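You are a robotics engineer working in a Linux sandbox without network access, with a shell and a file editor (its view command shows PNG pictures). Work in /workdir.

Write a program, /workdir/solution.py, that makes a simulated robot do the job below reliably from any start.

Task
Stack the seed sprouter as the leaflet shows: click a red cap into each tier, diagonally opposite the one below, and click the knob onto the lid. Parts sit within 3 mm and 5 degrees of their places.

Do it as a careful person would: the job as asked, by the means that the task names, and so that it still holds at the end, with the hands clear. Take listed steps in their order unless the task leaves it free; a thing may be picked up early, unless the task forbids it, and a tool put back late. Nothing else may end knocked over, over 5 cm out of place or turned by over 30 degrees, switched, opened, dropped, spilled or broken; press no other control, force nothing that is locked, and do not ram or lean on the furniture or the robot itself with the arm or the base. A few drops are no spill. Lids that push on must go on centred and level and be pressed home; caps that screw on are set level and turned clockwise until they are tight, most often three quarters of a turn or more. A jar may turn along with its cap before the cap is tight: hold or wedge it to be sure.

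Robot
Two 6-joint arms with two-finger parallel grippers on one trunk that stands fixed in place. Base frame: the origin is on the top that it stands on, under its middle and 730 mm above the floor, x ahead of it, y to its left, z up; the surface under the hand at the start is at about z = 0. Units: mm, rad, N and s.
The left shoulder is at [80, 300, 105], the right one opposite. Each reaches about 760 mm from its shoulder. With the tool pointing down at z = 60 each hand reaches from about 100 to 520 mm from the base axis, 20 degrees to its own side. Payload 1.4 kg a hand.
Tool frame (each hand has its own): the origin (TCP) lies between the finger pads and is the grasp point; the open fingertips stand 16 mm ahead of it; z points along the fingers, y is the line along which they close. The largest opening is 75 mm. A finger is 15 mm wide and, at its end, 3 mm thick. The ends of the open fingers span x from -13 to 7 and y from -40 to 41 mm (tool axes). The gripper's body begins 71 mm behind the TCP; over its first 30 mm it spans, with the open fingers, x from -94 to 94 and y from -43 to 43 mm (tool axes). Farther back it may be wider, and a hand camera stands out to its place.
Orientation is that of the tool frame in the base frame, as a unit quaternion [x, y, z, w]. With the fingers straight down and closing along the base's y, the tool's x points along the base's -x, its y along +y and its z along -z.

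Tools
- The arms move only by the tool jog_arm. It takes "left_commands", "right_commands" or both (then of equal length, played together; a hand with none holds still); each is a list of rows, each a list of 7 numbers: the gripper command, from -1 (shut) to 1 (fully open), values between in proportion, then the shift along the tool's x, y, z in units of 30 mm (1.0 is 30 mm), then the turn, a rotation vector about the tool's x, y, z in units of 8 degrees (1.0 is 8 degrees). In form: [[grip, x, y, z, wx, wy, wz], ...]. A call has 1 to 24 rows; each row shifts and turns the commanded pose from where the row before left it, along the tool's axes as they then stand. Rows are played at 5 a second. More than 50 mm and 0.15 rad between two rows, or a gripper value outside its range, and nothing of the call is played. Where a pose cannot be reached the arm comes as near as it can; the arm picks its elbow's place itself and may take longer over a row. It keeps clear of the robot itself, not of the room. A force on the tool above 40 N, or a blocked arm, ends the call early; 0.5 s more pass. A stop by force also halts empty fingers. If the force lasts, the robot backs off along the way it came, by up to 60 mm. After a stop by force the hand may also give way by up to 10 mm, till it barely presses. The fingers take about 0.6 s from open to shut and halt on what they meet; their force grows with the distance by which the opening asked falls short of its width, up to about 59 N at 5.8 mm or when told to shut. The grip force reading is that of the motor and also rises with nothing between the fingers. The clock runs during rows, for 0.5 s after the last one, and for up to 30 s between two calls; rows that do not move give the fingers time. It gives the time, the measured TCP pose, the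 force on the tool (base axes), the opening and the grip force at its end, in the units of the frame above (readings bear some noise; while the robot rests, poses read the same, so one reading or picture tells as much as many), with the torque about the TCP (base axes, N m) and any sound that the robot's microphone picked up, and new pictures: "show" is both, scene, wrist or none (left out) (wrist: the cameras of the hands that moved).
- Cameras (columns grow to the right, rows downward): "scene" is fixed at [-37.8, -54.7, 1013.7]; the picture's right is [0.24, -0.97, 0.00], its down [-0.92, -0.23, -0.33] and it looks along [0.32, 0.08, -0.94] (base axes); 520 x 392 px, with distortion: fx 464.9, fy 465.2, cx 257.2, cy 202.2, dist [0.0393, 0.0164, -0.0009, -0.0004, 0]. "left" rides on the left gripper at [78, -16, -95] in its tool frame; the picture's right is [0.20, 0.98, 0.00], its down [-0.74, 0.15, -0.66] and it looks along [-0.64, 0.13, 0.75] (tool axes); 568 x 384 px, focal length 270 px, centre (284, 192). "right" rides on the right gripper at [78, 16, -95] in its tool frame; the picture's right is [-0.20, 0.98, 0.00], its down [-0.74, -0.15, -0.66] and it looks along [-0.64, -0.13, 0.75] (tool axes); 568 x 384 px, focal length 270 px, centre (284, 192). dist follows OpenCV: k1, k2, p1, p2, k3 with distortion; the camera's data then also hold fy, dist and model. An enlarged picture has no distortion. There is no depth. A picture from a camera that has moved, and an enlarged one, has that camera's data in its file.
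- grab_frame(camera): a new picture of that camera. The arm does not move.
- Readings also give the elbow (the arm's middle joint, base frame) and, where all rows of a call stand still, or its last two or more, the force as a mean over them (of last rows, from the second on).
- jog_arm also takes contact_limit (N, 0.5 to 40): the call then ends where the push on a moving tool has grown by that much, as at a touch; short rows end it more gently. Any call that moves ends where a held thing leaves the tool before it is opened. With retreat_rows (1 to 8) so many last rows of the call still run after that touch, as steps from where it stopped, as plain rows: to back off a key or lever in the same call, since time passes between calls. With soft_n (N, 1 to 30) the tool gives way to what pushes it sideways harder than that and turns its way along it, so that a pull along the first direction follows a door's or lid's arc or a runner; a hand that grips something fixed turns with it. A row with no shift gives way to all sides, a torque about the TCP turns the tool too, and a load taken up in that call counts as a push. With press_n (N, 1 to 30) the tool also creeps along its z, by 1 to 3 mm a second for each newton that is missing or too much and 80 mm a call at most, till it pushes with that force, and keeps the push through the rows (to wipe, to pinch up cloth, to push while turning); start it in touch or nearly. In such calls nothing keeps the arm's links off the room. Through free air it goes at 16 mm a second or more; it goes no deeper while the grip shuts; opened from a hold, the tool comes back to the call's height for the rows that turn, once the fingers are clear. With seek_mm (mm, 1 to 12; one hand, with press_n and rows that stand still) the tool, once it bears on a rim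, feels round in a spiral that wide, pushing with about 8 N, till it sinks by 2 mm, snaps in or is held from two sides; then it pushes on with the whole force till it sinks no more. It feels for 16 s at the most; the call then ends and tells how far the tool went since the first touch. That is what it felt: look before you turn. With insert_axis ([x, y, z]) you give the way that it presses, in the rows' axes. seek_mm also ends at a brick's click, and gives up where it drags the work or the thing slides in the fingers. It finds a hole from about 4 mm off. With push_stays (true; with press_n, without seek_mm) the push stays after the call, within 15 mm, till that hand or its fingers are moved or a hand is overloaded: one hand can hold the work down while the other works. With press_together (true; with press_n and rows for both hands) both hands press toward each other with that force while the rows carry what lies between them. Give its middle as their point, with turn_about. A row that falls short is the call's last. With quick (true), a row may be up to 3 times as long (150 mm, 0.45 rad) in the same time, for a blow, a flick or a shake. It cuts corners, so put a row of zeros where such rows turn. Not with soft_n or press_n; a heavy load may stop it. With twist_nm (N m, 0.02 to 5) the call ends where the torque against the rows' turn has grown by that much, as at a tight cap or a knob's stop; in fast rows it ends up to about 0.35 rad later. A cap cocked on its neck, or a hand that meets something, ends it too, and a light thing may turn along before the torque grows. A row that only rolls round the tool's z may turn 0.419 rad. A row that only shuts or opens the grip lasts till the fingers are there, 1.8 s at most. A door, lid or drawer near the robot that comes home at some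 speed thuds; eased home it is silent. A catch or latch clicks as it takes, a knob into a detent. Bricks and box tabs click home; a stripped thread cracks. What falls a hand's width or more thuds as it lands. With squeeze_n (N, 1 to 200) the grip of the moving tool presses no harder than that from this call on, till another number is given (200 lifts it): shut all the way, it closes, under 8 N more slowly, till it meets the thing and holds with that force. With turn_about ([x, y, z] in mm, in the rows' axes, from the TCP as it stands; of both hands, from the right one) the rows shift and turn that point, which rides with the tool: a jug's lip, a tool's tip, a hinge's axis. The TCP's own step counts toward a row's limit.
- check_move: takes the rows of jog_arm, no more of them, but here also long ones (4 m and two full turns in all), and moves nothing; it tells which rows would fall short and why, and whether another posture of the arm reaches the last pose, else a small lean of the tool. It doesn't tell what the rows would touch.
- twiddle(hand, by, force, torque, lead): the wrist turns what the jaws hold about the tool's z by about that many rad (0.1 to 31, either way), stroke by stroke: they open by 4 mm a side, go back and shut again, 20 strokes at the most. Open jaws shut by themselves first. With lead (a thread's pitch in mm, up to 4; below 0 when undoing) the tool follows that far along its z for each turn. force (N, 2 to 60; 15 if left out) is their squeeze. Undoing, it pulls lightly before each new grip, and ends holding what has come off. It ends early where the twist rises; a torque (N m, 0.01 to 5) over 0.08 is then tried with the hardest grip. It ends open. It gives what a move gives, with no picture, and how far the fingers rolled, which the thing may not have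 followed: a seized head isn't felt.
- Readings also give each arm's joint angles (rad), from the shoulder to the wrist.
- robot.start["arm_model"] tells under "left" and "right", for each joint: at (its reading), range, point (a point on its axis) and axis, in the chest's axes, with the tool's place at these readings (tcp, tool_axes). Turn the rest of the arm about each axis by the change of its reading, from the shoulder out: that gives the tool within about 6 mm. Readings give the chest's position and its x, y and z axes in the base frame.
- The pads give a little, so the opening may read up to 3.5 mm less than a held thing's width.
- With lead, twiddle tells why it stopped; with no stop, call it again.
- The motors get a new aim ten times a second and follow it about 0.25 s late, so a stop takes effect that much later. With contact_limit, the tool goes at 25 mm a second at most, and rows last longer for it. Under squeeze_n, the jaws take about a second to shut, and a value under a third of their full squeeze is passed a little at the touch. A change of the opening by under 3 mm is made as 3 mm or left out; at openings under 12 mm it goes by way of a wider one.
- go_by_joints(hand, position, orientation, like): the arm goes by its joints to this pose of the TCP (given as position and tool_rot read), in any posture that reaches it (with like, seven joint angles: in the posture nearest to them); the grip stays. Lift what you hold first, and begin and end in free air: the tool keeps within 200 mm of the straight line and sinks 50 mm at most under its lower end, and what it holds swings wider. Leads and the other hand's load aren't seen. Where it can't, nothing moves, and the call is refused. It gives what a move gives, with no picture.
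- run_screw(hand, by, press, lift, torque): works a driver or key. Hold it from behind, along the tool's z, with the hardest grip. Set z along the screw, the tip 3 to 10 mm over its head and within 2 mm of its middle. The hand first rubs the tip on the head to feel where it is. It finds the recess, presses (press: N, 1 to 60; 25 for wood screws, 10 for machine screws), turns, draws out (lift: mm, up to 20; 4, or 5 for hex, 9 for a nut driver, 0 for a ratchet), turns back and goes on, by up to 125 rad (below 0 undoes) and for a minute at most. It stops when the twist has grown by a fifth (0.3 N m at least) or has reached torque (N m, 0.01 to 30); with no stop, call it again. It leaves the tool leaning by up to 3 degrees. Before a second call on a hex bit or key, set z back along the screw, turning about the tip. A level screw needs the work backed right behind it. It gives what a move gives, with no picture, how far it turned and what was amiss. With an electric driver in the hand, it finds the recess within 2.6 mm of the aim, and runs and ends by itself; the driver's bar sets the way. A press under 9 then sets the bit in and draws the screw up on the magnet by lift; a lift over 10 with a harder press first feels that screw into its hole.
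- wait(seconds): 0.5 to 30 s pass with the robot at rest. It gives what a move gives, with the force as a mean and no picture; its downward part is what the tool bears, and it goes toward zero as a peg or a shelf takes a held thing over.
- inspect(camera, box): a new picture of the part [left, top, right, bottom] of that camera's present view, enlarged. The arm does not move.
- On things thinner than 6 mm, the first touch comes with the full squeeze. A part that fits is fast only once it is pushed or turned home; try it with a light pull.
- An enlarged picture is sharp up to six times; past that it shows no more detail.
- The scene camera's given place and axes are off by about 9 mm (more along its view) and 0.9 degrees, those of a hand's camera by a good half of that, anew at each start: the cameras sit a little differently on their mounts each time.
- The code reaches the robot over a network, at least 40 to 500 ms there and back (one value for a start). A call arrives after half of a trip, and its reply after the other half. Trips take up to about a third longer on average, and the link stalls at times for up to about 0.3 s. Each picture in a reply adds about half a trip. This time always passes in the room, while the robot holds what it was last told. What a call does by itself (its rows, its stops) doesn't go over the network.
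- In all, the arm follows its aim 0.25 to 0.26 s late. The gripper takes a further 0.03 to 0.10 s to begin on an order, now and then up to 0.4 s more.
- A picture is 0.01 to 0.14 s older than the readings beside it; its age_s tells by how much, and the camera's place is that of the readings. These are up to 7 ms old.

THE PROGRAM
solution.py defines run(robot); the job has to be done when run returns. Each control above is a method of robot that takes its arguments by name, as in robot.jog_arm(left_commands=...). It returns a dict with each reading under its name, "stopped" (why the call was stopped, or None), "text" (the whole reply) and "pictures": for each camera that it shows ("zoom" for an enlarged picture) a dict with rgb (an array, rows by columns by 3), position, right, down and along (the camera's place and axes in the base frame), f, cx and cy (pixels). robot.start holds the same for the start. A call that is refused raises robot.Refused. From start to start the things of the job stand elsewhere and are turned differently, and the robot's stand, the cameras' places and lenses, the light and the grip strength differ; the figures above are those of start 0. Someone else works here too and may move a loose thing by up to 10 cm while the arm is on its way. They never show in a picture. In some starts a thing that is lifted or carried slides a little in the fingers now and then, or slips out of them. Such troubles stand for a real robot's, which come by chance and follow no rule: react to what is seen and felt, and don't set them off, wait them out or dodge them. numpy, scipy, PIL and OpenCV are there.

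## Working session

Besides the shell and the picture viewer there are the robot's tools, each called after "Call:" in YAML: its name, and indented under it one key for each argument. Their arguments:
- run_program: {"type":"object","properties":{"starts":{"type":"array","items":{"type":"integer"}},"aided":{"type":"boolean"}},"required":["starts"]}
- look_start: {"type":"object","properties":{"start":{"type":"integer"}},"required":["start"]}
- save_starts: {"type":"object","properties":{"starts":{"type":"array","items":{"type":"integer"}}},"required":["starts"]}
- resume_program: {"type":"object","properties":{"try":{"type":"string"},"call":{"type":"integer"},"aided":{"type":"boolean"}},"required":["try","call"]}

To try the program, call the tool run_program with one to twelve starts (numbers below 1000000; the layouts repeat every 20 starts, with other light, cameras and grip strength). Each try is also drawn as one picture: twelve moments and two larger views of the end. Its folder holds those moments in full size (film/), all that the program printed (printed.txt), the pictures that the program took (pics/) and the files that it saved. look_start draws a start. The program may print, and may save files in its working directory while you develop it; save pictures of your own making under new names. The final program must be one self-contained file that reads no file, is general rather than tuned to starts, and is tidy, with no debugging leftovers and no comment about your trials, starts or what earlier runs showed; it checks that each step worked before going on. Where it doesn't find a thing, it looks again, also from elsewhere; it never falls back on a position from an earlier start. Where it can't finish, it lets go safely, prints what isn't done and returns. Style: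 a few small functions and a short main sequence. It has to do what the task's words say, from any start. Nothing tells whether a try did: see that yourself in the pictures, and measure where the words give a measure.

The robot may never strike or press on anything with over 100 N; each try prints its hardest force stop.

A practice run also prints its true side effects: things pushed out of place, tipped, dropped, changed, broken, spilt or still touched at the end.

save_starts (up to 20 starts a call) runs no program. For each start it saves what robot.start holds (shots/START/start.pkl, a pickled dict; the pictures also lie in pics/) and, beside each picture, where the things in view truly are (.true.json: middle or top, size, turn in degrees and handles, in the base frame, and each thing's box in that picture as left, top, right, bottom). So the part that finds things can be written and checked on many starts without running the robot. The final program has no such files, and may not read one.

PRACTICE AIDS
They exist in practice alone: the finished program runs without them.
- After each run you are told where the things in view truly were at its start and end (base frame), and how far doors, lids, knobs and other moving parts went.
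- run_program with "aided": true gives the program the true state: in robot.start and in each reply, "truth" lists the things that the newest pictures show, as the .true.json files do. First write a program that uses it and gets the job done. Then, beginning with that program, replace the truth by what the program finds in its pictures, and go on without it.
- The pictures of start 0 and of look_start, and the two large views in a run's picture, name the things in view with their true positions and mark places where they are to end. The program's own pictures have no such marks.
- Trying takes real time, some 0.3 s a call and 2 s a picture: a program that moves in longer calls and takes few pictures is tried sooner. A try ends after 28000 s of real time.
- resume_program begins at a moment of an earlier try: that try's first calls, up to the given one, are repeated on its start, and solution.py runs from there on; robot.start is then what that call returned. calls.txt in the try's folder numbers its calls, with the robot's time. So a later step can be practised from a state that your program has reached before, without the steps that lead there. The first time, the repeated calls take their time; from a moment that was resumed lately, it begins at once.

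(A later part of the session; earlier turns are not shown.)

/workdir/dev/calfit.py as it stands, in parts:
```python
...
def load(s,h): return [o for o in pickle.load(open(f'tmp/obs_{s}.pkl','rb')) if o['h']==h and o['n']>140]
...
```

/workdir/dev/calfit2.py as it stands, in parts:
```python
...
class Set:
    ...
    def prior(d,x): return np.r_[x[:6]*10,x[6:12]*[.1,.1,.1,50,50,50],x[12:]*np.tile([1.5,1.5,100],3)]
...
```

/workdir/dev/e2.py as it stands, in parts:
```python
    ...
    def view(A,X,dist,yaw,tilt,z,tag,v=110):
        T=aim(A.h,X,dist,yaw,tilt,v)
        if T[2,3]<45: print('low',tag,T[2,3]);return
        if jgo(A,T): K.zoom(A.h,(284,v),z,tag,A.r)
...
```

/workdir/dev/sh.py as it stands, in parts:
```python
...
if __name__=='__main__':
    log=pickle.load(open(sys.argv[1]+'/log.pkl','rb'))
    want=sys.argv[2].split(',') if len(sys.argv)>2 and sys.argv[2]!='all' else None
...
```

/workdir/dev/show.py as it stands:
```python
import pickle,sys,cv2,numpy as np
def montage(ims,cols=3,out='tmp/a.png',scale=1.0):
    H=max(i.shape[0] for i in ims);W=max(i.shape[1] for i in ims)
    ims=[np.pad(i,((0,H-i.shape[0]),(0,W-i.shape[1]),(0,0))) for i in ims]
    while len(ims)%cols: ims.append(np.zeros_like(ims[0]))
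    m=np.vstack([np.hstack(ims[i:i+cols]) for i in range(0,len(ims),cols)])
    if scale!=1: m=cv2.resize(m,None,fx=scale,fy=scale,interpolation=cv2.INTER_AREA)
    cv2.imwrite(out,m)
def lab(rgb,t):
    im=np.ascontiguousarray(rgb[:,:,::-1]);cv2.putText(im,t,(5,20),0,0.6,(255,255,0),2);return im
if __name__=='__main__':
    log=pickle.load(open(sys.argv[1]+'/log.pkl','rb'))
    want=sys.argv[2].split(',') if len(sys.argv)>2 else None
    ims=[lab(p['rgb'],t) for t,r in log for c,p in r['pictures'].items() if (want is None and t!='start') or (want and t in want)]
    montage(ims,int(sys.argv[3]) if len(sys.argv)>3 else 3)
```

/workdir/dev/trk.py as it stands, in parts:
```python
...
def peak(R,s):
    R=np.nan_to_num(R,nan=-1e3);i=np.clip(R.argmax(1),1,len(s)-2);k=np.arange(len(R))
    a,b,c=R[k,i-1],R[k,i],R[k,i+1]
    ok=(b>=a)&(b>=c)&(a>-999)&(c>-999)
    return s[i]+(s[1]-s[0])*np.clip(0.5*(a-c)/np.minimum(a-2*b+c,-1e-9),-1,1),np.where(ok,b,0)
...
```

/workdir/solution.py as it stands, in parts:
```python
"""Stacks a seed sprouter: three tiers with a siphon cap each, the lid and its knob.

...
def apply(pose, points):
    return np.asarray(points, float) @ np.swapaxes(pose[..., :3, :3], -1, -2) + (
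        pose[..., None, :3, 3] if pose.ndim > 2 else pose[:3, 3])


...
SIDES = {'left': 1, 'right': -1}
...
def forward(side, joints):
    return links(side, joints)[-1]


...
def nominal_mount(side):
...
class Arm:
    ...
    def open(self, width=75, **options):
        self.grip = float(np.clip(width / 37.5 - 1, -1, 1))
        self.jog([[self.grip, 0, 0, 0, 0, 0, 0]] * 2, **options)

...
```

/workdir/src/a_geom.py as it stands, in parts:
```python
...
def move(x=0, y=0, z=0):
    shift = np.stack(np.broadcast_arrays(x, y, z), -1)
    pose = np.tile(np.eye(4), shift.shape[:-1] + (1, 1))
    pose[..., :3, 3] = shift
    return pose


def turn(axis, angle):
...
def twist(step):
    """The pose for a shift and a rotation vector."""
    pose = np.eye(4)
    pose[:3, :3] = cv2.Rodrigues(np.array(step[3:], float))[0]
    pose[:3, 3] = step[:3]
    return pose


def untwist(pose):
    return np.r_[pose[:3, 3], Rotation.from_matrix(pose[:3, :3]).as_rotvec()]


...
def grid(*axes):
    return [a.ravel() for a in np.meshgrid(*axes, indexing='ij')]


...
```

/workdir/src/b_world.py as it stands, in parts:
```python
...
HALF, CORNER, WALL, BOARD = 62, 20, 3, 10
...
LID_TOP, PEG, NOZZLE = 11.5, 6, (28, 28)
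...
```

View /workdir/tmp/a.png

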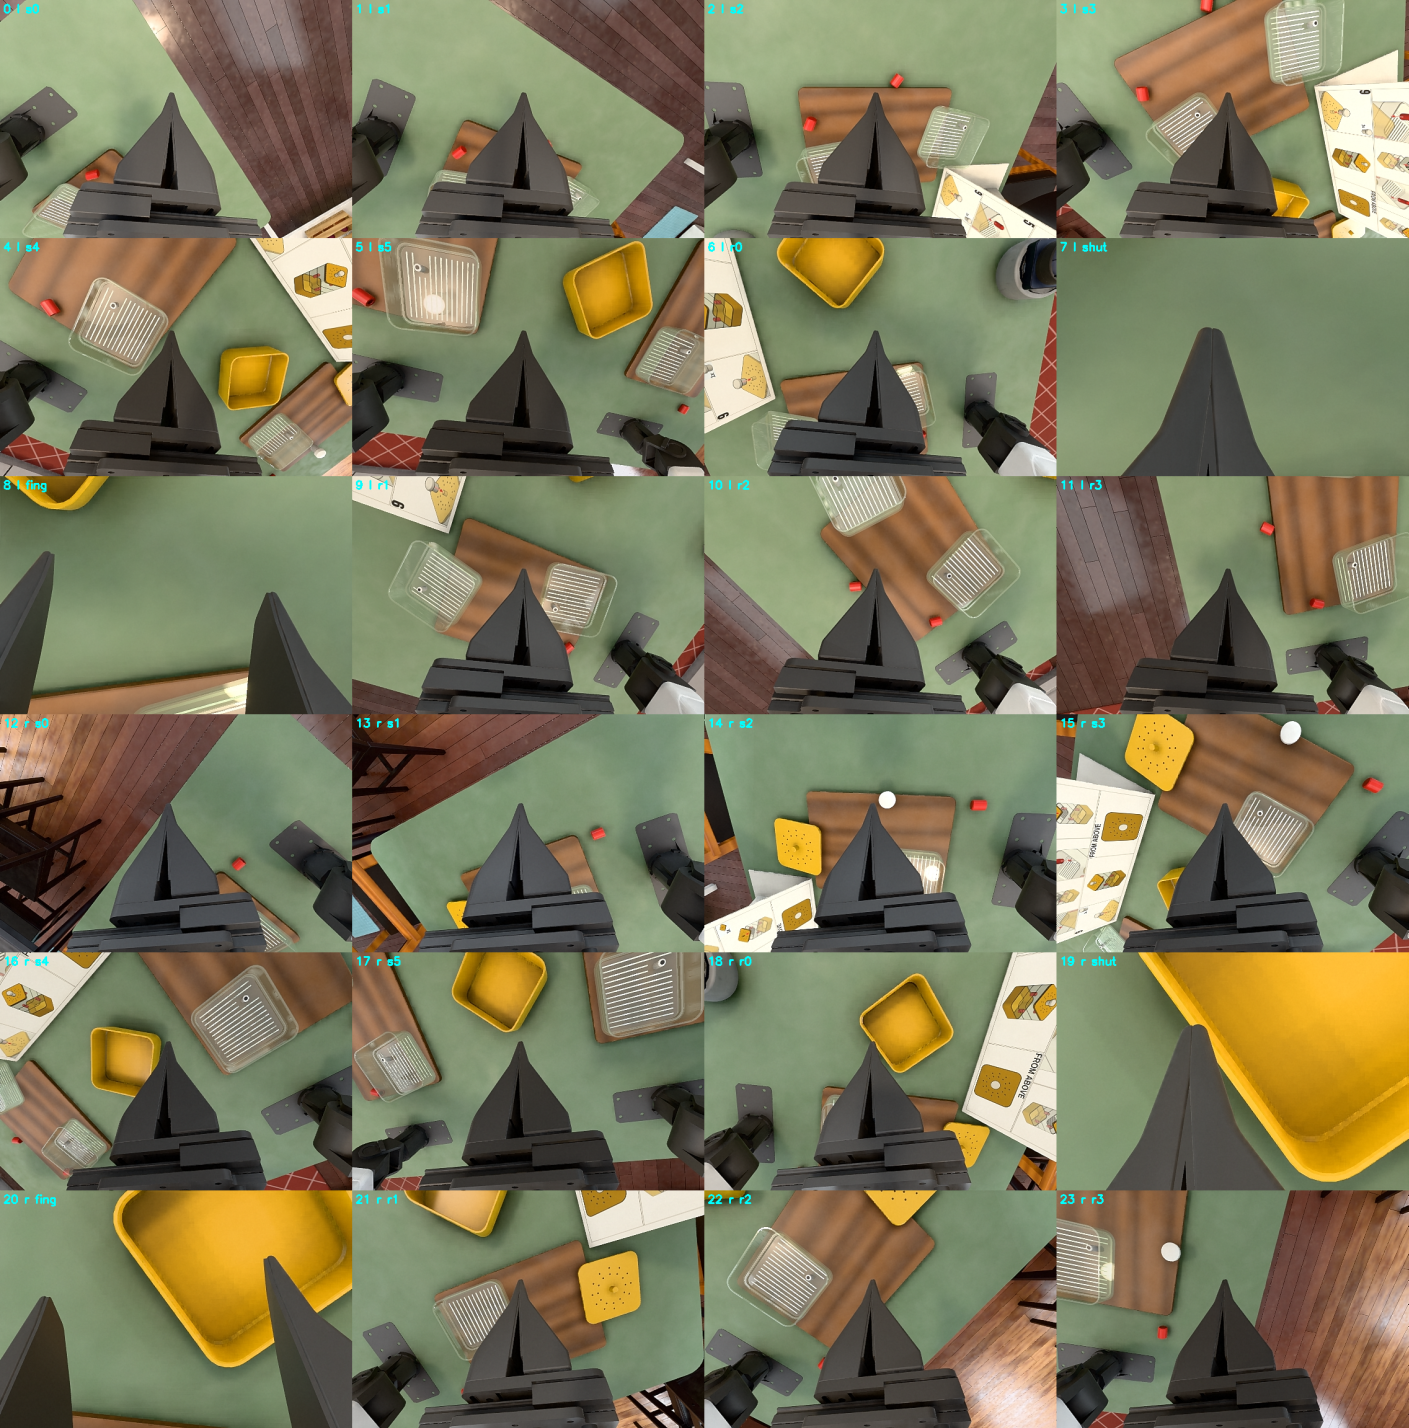

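```bash
cd /workdir; cat > tmp/t.py <<'E'
import sys;sys.path+=['.','dev']
from solution import *
import pickle,glob
np.set_printoptions(precision=2,suppress=True,linewidth=200)
S={k:[] for k in ('table','wood','lid','base','cap','knob','paper','finger')}
for d in sorted(glob.glob('runs/011_*')):
    L=pickle.load(open(d+'/log.pkl','rb'));th=L[0]['truth'];row={}
    for e in L:
        if e['tag'][0] not in 'sr' or e['tag']=='shut': continue
        s=SIDES[e['arm']];K=inv(forward(s,e['read'])@nominal_mount(s));im=e['pic']['rgb'].astype(float)
        def patch(X,r):
            p=apply(K,X)
            if p[2]<50: return None
            u,v=(p[:2]/p[2]*270.3+[284,192]).astype(int)
            if not(r<u<568-r and r<v<150): return None
            return im[v-r:v+r+1,u-r:u+r+1].reshape(-1,3)
        def add(k,c): S[k].append(c);row.setdefault((k,e['arm']),[]).append(c)
        add('finger',np.median(im[230:250,255:265].reshape(-1,3),0))
        g=im[(im[...,1]>im[...,0]+5)&(im[...,1]>im[...,2]+5)]
        add('table',np.median(g,0))
        for t in th:
            n=t['name'];c=np.array(t['centre'])
            if n=='sprouter lid' or n=='sprouter base':
                p=patch(c,15)
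                if p is not None: add(n[9:],np.median(p,0))
            if n=='siphon cap':
                p=patch(c,25)
                if p is not None: add('cap',np.median(p[np.argsort((p[:,1]+5)/(p[:,0]+5))[:60]],0))
            if n=='sprouter knob':
                p=patch(c,25)
                if p is not None: add('knob',np.median(p[np.argsort(-p[:,2])[:150]],0))
            if n in('sprouter lid board','sprouter tray board'):
                p=patch(c,40)
                if p is not None:
                    p=p[(p[:,0]>p[:,1]*1.25)&(p[:,1]<p[:,2]*2.3)]
                    if len(p)>100: add('wood',np.median(p,0))
            if n=='leaflet':
                p=patch(c+[-80,0,-90],30)
                if p is not None: add('paper',np.median(p[np.argsort(-p[:,2])[:800]],0))
    for h in SIDES: print(d[-2:],h[0],' '.join(f"{k}{np.median(v,0).astype(int)}" for (k,a),v in sorted(row.items()) if a==h))
for k,v in S.items():
    v=np.array(v)+1;print(k,len(v),'log R/G',np.percentile(np.log(v[:,0]/v[:,1]),[0,5,50,95,100]),'log B/G',np.percentile(np.log(v[:,2]/v[:,1]),[0,5,50,95,100]),'max',np.percentile(v.max(1),[0,5,50,95,100]))
print(L[6]['pic']['along'],L[7]['pic']['along'],L[7]['pic']['f'],L[7]['pic']['cx'],L[7]['pic']['cy'],L[7]['pic']['rgb'].shape)
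E
python3 tmp/t.py
```

```text
40 l cap[243  76  63] finger[88 88 86] lid[255 211  89] table[165 193 155]
40 r base[203 167  45] cap[190  56  45] finger[79 84 83] knob[219 232 234] lid[215 183 101] table[135 167 139] wood[134 104  77]
41 l base[255 192  89] cap[211  55  39] finger[91 85 74] table[168 187 138]
41 r base[255 221 109] cap[229  83  70] finger[107 102  89] knob[251 248 235] lid[243 194 115] table[167 191 144] wood[183 130  85]
42 l base[241 175  53] cap[197  53  43] finger[82 82 81] table[139 157 122] wood[150 105  71]
42 r base[228 170  77] cap[157  27  11] finger[80 77 74] knob[241 238 227] lid[232 175  53] table[126 145 110] wood[146 105  71]
43 l cap[200  46  35] finger[83 85 83] table[156 186 150]
43 r base[236 171  78] cap[237  67  56] finger[88 81 78] knob[246 232 222] lid[245 194 103] table[150 164 129] wood[151 105  77]
44 l cap[186  37  26] finger[80 78 82] table[139 157 128]
44 r base[232 169  52] cap[226  63  56] finger[86 84 86] knob[249 244 242] lid[245 188  77] table[132 150 121] wood[148 103  75]
47 l cap[216  59  48] finger[94 92 93] table[159 185 153]
47 r base[235 181  91] cap[218  70  61] finger[95 89 84] knob[226 226 224] lid[240 193 112] table[150 172 140] wood[156 115  89]
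51 l cap[228  72  60] finger[92 93 91] table[161 190 152]
51 r base[233 179  91] cap[228  65  55] finger[90 87 85] knob[247 246 241] lid[241 189  91] table[143 165 132] wood[152 109  78]
54 l base[234 165  31] cap[203  40  21] finger[82 75 66] knob[255 255 235] table[137 151 108] wood[151 100  58]
54 r base[210 151  50] finger[76 70 66] knob[228 220 207] lid[211 154  31] table[109 122  92] wood[128  87  58]
55 l base[226 163  28] cap[217  50  32] finger[71 69 66] table[140 156 118] wood[152 104  67]
55 r base[229 168  38] cap[201  42  28] finger[55 51 48] knob[252 255 255] lid[241 185  47] table[121 141 110] wood[134  95  63]
56 l base[211 164  43] cap[210  59  51] finger[72 76 78] table[127 154 128] wood[142 105  76]
56 r base[247 184  70] cap[171  25   8] finger[82 79 78] knob[240 237 230] lid[235 177  42] table[121 141 112] wood[137  97  69]
table 200 log R/G [-0.23 -0.2  -0.14 -0.09 -0.08] log B/G [-0.34 -0.31 -0.23 -0.18 -0.17] max [107. 133. 163. 201. 215.]
wood 34 log R/G [0.24 0.28 0.34 0.41 0.42] log B/G [-0.54 -0.51 -0.36 -0.26 -0.25] max [111.  125.9 145.5 164.  204. ]
lid 20 log R/G [0.15 0.17 0.25 0.31 0.32] log B/G [-1.83 -1.66 -0.73 -0.5  -0.49] max [205.   215.45 242.   256.   256.  ]
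base 29 log R/G [0.09 0.16 0.29 0.34 0.35] log B/G [-3.21 -1.82 -0.96 -0.51 -0.27] max [131. 195. 235. 256. 256.]
cap 50 log R/G [0.93 1.   1.35 1.78 1.88] log B/G [-1.2  -1.   -0.24 -0.1  -0.06] max [148.   166.18 214.25 244.   245.5 ]
knob 16 log R/G [-0.06 -0.02  0.01  0.06  0.06] log B/G [-0.08 -0.06 -0.04  0.    0.01] max [223. 226. 243. 256. 256.]Traceback (most recent call last):
  File "/workdir/tmp/t.py", line 42, in <module>
    v=np.array(v)+1;print(k,len(v),'log R/G',np.percentile(np.log(v[:,0]/v[:,1]),[0,5,50,95,100]),'log B/G',np.percentile(np.log(v[:,2]/v[:,1]),[0,5,50,95,100]),'max',np.percentile(v.max(1),[0,5,50,95,100]))
                                                                  ~^^^^^
IndexError: too many indices for array: array is 1-dimensional, but 2 were indexed
```

```bash
cd /workdir; cat > src/d_vision.py <<'E'

# ---------------------------------------------------------------- measuring parts in a picture

FRAME, FOCAL = np.array([568, 384]), 270.3
RIB_Z, RIB_PITCH, RIB_END, GAP_END, GAP_ROWS = 5, 8, 48, 16, (24, 32)
HOLES = np.array([[r * np.cos(a), r * np.sin(a), LID_TOP] for r in (30, 42) for a in np.arange(12) * pi / 6])


def ring(radius, z):
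    angle = np.linspace(0, 2 * pi, 48, endpoint=False) + pi / 48
    return np.c_[radius * np.cos(angle), radius * np.sin(angle), np.full(48, z)]


def square(half, z):
    points = ring(CORNER, z)
    points[:, :2] += np.sign(points[:, :2]) * (half - CORNER)
    return points


SOLIDS = {      # convex pieces that make up a part's outline
    'base': [np.r_[square(HALF, 0), square(HALF, 50)]],
    'tier': [np.r_[square(HALF, 0), square(HALF, 44)]],
    'lid': [np.r_[square(HALF, LID_TOP - 3), square(HALF, LID_TOP)]],
    'cap': [np.r_[ring(9, 0), ring(9, 20.7), ring(7.7, 22)]],
    'knob': [np.r_[ring(10, 0), ring(10, 20)], np.r_[ring(15, 20), ring(15, 28)]]}


def blur(image, sigma):
    return cv2.GaussianBlur(image, (0, 0), sigma)


class View:
    """A picture of a hand camera. Poses that are fitted to it are in the camera's frame."""

    def __init__(self, arm, picture):
        self.arm, self.read, self.width = arm, arm.read.copy(), arm.width
        self.raw, self.f, self.centre = picture['rgb'], picture['f'], np.array([picture['cx'], picture['cy']])

    @property
    def camera(self):
        return forward(self.arm.side, self.read + self.arm.offset) @ self.arm.mount

    @property
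    def rgb(self):
        return self.raw.astype(np.float32) * self.arm.balance

    def pixels(self, points):
        return self.centre + self.f * points[..., :2] / np.maximum(points[..., 2:], 1)

    def ground(self, pixels, z):
        """Where these pixels' rays meet the level z."""
        camera, flat = self.camera, (np.asarray(pixels) - self.centre) / self.f
        rays = np.concatenate([flat, np.ones_like(flat[..., :1])], -1) @ camera[:3, :3].T
        return camera[:3, 3] + rays * (z - camera[2, 3]) / np.minimum(rays[..., 2:], -0.05)

    def sample(self, image, pixels):
        at = (pixels - 0.5).astype(np.float32)
        return cv2.remap(image, at[..., 0], at[..., 1], cv2.INTER_LINEAR, borderValue=[np.nan] * 3)

    def rectify(self, image, plane, half, step):
        x, y = np.meshgrid(*[np.arange(-half, half + step / 2, step)] * 2)
        return self.sample(image, self.pixels(apply(plane, np.stack([x, y, 0 * x], -1))))

    def cover(self, pieces):
        """Mask of convex pieces, given in the camera's frame."""
        mask = np.zeros(self.raw.shape[:2], np.uint8)
        for points in pieces:
            hull = cv2.convexHull(np.clip(self.pixels(points) - 0.5, -4000, 4000).astype(np.float32))
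            cv2.fillConvexPoly(mask, np.rint(hull * 8).astype(np.int32), 1, shift=3)
        return mask > 0

    def hand(self):
        """Mask of the gripper."""
        levels = [(16.5, -6, 1.2), (4, -15, 4), (-8, -29, 7.5), (-31, -58, 19), (-44, -94, 30), (-71, -94, 30)]
        pieces = [np.array([[x, side * (self.width / 2 + y), z] for z, far, thick in pair
                            for x in (far, 8) for y in (-0.7, thick + 1.3)])
                  for side in (-1, 1) for pair in zip(levels, levels[1:])]
        pieces.append(np.stack(grid([-94, 12], [-80, 80], [-44, -90]), -1))
        return self.cover([apply(inv(self.arm.mount), piece) for piece in pieces])

    def masked(self, image):
        return np.where(self.hand(), np.float32(np.nan), image.astype(np.float32))

    def brightness(self):
        return self.masked(self.rgb @ np.float32([0.1, 0.3, 0.6]))

    def colour(self, name):
        """Mask of the pixels that have this thing's colour."""
        rgb = blur(self.rgb, 0.7)
        hue, fullness, value = cv2.split(cv2.cvtColor(rgb, cv2.COLOR_RGB2HSV))
        if name == 'cap':
            return rgb @ np.float32([0.68, -2, 1]) > 6
        if name in ('base', 'lid'):
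            return (hue > 32) & (hue < 62) & (fullness > 0.27) & (value > 60)
        if name == 'table':
            return (hue > 70) & (hue < 160) & (fullness > 0.1) & (value > 35)
        if name == 'board':
            return (hue > 13) & (hue < 32) & (fullness > 0.2) & (value > 35)
        return (fullness < 0.17) & (value > 135) & ((hue < 70) | (fullness < 0.1))


def solve(view, pose, points, pixels, normals, scale, prior=None):
    """Fit a pose so that model points fall on lines seen in the picture; gives the misses in mm too."""
    for _ in range(3):
        seen = apply(pose, points)
        miss = ((view.pixels(seen) - pixels) * normals).sum(1) * seen[:, 2] / view.f
        push = np.c_[normals, -(normals * seen[:, :2]).sum(1) / seen[:, 2]] @ pose[:3, :3]
        slope = np.c_[push, np.cross(points, push)]
        weighted = slope.T / (1 + (miss / scale) ** 2) ** 2
        matrix, vector = weighted @ slope + np.diag([1e-4] * 3 + [0.1] * 3), weighted @ miss
        if prior is not None:
            matrix += np.diag(prior[1])
            vector -= prior[1] * untwist(inv(pose) @ prior[0])
        pose = pose @ twist(-np.linalg.solve(matrix, vector))
    return pose, miss


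def peaks(response, offsets):
    """Place and height of each row's peak."""
    response = np.nan_to_num(response, nan=-1e3)
    at = np.clip(response.argmax(1), 1, len(offsets) - 2)
    a, b, c = (response[np.arange(len(at)), at + i] for i in (-1, 0, 1))
    fine = np.clip(0.5 * (a - c) / np.minimum(a - 2 * b + c, -1e-9), -1, 1)
    return offsets[at] + fine * (offsets[1] - offsets[0]), np.where((b >= a) & (b >= c) & (a + c > -900), b, 0)


def rib_profiles(view, image, pose, points, across, reach, sideways):
    offsets = np.arange(-reach - 3, reach + 3.01, 0.2)
    line = points[:, None] + offsets[:, None] * across
    along = np.array([across[1], across[0], 0])
    mean = np.mean([view.sample(image, view.pixels(apply(pose, line + s * along))) for s in sideways], 0)
    return ndimage.gaussian_filter1d(mean, 2.5, axis=1), offsets[15:-15]


def ridges(view, image, pose, points, reach):
    """Offsets and strengths of the ribs near these points of a tier."""
    light, offsets = rib_profiles(view, image, pose, points, np.array([0, 1, 0]), reach, (-2, -1, 0, 1, 2))
    before, after = light[:, 5:-25], light[:, 25:-5]
    return peaks(light[:, 15:-15] - 0.5 * (before + after) - 0.3 * np.abs(before - after), offsets)


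def rib_marks(view, image, pose, reach):
    """Points of the ribs and of their ends, the pixels where they show, and the directions across."""
    rows = np.arange(-RIB_END, RIB_END + 1, RIB_PITCH)
    x, y = grid(np.arange(-44, 45, 8), rows)
    points = np.c_[x, y, 0 * x + RIB_Z][~((x > GAP_END) & np.isin(y, GAP_ROWS))]
    sets = [(points, np.array([0, 1, 0]), *ridges(view, image, pose, points, reach))]
    for way, ends in ((-1, 0 * rows - RIB_END), (1, np.where(np.isin(rows, GAP_ROWS), GAP_END, RIB_END))):
        points, across = np.c_[ends, rows, 0 * rows + RIB_Z], np.array([way, 0, 0])
        (on, offsets), (off, _) = (rib_profiles(view, image, pose, points, across, reach, s)
                                   for s in ((-0.4, 0, 0.4), (-2.5, 2.5)))
        sets.append((points, across, *peaks(-6 * np.gradient(on - off, axis=1)[:, 15:-15], offsets)))
    marks = []
    for points, across, offset, strength in sets:
        found = (points + offset[:, None] * across)[strength > 5]
        pixels = view.pixels(apply(pose, found))
        along = view.pixels(apply(pose, found + 0.1 * across[[1, 0, 2]])) - pixels
        marks.append((points[strength > 5], pixels, along[:, ::-1] * [-1, 1] / norm(along, axis=1, keepdims=True)))
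    return [np.concatenate(m) for m in zip(*marks)]


def rib_grid_shift(view, image, pose):
    """The ribs repeat: the shift by whole ribs and the half turn that explain the picture best."""
    x, y = grid(np.arange(-44, 45, 8), np.arange(-72, 73, RIB_PITCH))
    points = np.c_[x, y, 0 * x + RIB_Z]
    strength = ridges(view, image, pose, points, 0.8)[1]
    visible = ~np.isnan(view.sample(image, view.pixels(apply(pose, points))[None])[0])
    evidence = visible * np.clip(strength / max(np.percentile(strength, 75), 5) - 0.3, -0.3, 0.3)

    def support(change):
        u, v, _ = np.rint(apply(inv(change), points)).T
        return evidence @ ((np.abs(v) <= RIB_END) & ~((u > GAP_END) & np.isin(v, GAP_ROWS)))
    return max((move(y=shift) @ turn('z', half) for shift in (0, -8, 8, -16, 16) for half in (0, pi)), key=support)


def fit_tier(view, pose, search=False, image=None):
    """A tier's pose from its ribs, and the share of them that fit."""
    image = view.brightness() if image is None else image
    for stage, (reach, scale) in enumerate(((3.5, 2), (3, 1), (2, 0.5), (2, 0.5), (1.2, 0.3), (1, 0.2))):
        marks = rib_marks(view, image, pose, reach)
        if len(marks[0]) < 30:
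            return pose, 0
        pose, miss = solve(view, pose, *marks, scale)
        if search and stage == 2:
            pose = pose @ rib_grid_shift(view, image, pose)
    return pose, (np.abs(miss) < 0.3).sum() / 174


def align_ribs(view, image, pose, span=30):
    """Slide, lift and turn a rough pose until the rib pattern lines up."""
    x, y = np.meshgrid(*[np.arange(-56, 57)] * 2)
    pattern = (np.exp(-((y + 4) % RIB_PITCH - 4) ** 2 / 2.4) * (np.abs(x) < RIB_END) * (np.abs(y) < 52)).astype(np.float32)
    best = (-1, pose)
    for lift, angle in zip(*grid((-20, -10, 0, 10, 20), radians((-4, 0, 4)))):
        plane = pose @ move(z=RIB_Z + lift) @ turn('z', angle)
        flat = view.rectify(image, plane, 56 + span, 1)
        flat = np.nan_to_num(flat - blur(np.nan_to_num(flat, nan=120), 3)).clip(-12, 12)
        _, score, _, at = cv2.minMaxLoc(cv2.matchTemplate(flat, pattern - blur(pattern, 3), cv2.TM_CCORR))
        if score > best[0]:
            best = (score, plane @ move(at[0] - span, at[1] - span, -RIB_Z))
    return best[1]


def outline(view, pose, kind):
    """Model points along a part's silhouette, their pixels and the outward directions."""
    pieces = [(points, view.pixels(apply(pose, points)).astype(np.float32)) for points in SOLIDS[kind]]
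    hulls = [cv2.convexHull(pixels, returnPoints=False).ravel() for _, pixels in pieces]
    found = []
    for i, ((points, pixels), hull) in enumerate(zip(pieces, hulls)):
        hull = np.r_[hull, hull[0]]
        edges = np.diff(pixels[hull], axis=0)
        length = np.r_[0, np.cumsum(norm(edges, axis=1) + 1e-6)]
        at = (np.arange(120) + 0.5) / 120 * length[-1]
        spaced = np.stack([np.interp(at, length, c) for c in points[hull].T], -1)
        edge = edges[np.searchsorted(length, at) - 1]
        seen = view.pixels(apply(pose, spaced))
        others = [p[h] for j, ((_, p), h) in enumerate(zip(pieces, hulls)) if j != i]
        keep = [all(cv2.pointPolygonTest(o, tuple(p), True) < -1 for o in others) for p in seen]
        found.append((spaced[keep], seen[keep], (edge[:, ::-1] * [1, -1] / norm(edge, axis=1, keepdims=True))[keep]))
    return [np.concatenate(f) for f in zip(*found)]


def edge_marks(view, mask, rgb, pose, kind, reach):
    """Where the part's colour ends near its silhouette, sharpened on the picture's own edge."""
    points, pixels, normals = outline(view, pose, kind)
    offsets = np.arange(-reach - 6, reach + 6.1, 0.5)
    line = pixels[:, None] + offsets[:, None] * normals[:, None]
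    drop = -ndimage.gaussian_filter1d(view.sample(mask, line), 3, axis=1, order=1, truncate=2.5) * 7.5
    offset, strength = peaks(drop * (1 - 0.3 * np.abs(offsets) / offsets[-1]), offsets)
    near = np.arange(-2.5, 2.6, 0.5)
    colours = view.sample(rgb, pixels[:, None] + (offset[:, None] + near)[..., None] * normals[:, None])
    change = (np.gradient(colours, axis=1) ** 2).sum(-1) + 1e-3
    offset += change @ near / change.sum(1)
    good = (strength > 0.45) & np.isfinite(offset)
    return points[good], (pixels + offset[:, None] * normals)[good], normals[good], len(points)


def hole_marks(view, pose, reach):
    """The lid's holes that show near their places, as two marks each."""
    x, y = grid(*[np.linspace(-reach, reach, 21)] * 2)
    pixels = view.pixels(apply(pose, HOLES[:, None] + np.c_[x, y, 0 * x]))
    red = view.sample(view.masked(view.rgb[..., 0]), pixels)
    dark = np.clip(0.85 - red / (np.percentile(red, 70, axis=1, keepdims=True) + 1), 0, 1)
    area = dark.mean(1) * (2 * reach) ** 2
    good = (area > 0.4) & (area < 9)
    centres = (dark[good, :, None] * pixels[good]).sum(1) / dark[good].sum(1, keepdims=True)
    return np.repeat(HOLES[good], 2, 0), np.repeat(centres, 2, 0), np.tile(np.eye(2), (good.sum(), 1))


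def fit_outline(view, pose, kind, reach=6, prior=None):
    """An opaque part's pose from its silhouette, and the share of that which fits."""
    mask, rgb = view.masked(view.colour(kind)), view.rgb
    per_mm = view.f / max(pose[2, 3], 50)
    for stage in (reach, reach, reach / 2, reach / 2, 1.5, 1, 0.6):
        *marks, count = edge_marks(view, mask, rgb, pose, kind, max(2, stage * per_mm))
        edges = len(marks[0])
        if kind == 'lid' and stage <= 1.5:
            marks = [np.r_[m, h] for m, h in zip(marks, hole_marks(view, pose, 4))]
        if len(marks[0]) < 20:
            return pose, 0
        pose, miss = solve(view, pose, *marks, max(stage / 2, 0.5 / per_mm), prior)
    fits = np.abs(miss) < max(0.35, 0.8 / per_mm)
    return pose, fits[:edges].sum() / count

E
cat > dev/lib.py <<'E'
import sys,pickle,glob,os
sys.path+=['/workdir/dev']
src=''.join(open(f).read() for f in sorted(glob.glob('/workdir/src/*.py')))
open('/workdir/tmp/full.py','w').write(src)
exec(compile(src,'/workdir/tmp/full.py','exec'))
from show import montage,lab
np.set_printoptions(precision=2,suppress=True,linewidth=200)
class FakeArm:
    def __init__(s,name):
        s.name=name;s.side=SIDES[name];s.offset=np.zeros(6);s.mount=nominal_mount(s.side);s.balance=np.ones(3,np.float32);s.held=None
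def load(d,arms=None):
    L=pickle.load(open(d+'/log.pkl','rb'));arms=arms or {n:FakeArm(n) for n in SIDES};V=[]
    for e in L:
        if 'pic' not in e: continue
        a=arms[e['arm']];a.read=e['read'];a.width=e['width'];v=View(a,e['pic']);v.tag=e['tag'];v.e=e;V.append(v)
    return L,arms,V
def draw(v,T,kind,im=None,col=(255,0,255)):
    im=np.ascontiguousarray(v.raw[:,:,::-1]) if im is None else im
    if kind=='tier':
        for y in range(-48,49,8):
            for x in (-48,16 if y in GAP_ROWS else 48):
                p=v.pixels(apply(T,[x,y,RIB_Z]))-.5;cv2.circle(im,tuple(int(k) for k in np.clip(p,-3e3,3e3)*8),6,col,-1,cv2.LINE_AA,3)
    for p in outline(v,T,kind)[1]-.5: cv2.circle(im,tuple(int(k) for k in np.clip(p,-3e3,3e3)*8),4,col,-1,cv2.LINE_AA,3)
    return im
E
cat > tmp/t.py <<'E'
exec(open('/workdir/dev/lib.py').read())
ims=[]
for d,idx in (('runs/011_start40',(3,15,21)),('runs/011_start41',(4,15,20)),('runs/011_start54',(4,15,17))):
    L,arms,V=load(d)
    for a in arms.values():
        c=np.median([np.median(v.raw[230:250,255:265].reshape(-1,3),0) for v in V if v.arm is a and v.f<300],0);a.balance=(c.mean()/c).astype(np.float32)
    for i in idx:
        v=V[i];m=np.zeros_like(v.raw)
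        for n,c in (('table',(0,120,0)),('board',(0,60,120)),('lid',(0,255,255)),('knob',(255,255,255)),('cap',(0,0,255))): m[v.colour(n)]=c
        im=lab(v.raw,str(i));h=v.hand().astype(np.uint8);im[cv2.morphologyEx(h,cv2.MORPH_GRADIENT,np.ones((2,2)))>0]=(255,0,255)
        ims+=[im,m]
montage(ims,4,scale=0.65)
E
python3 tmp/t.py
```

```text
(no output)
```

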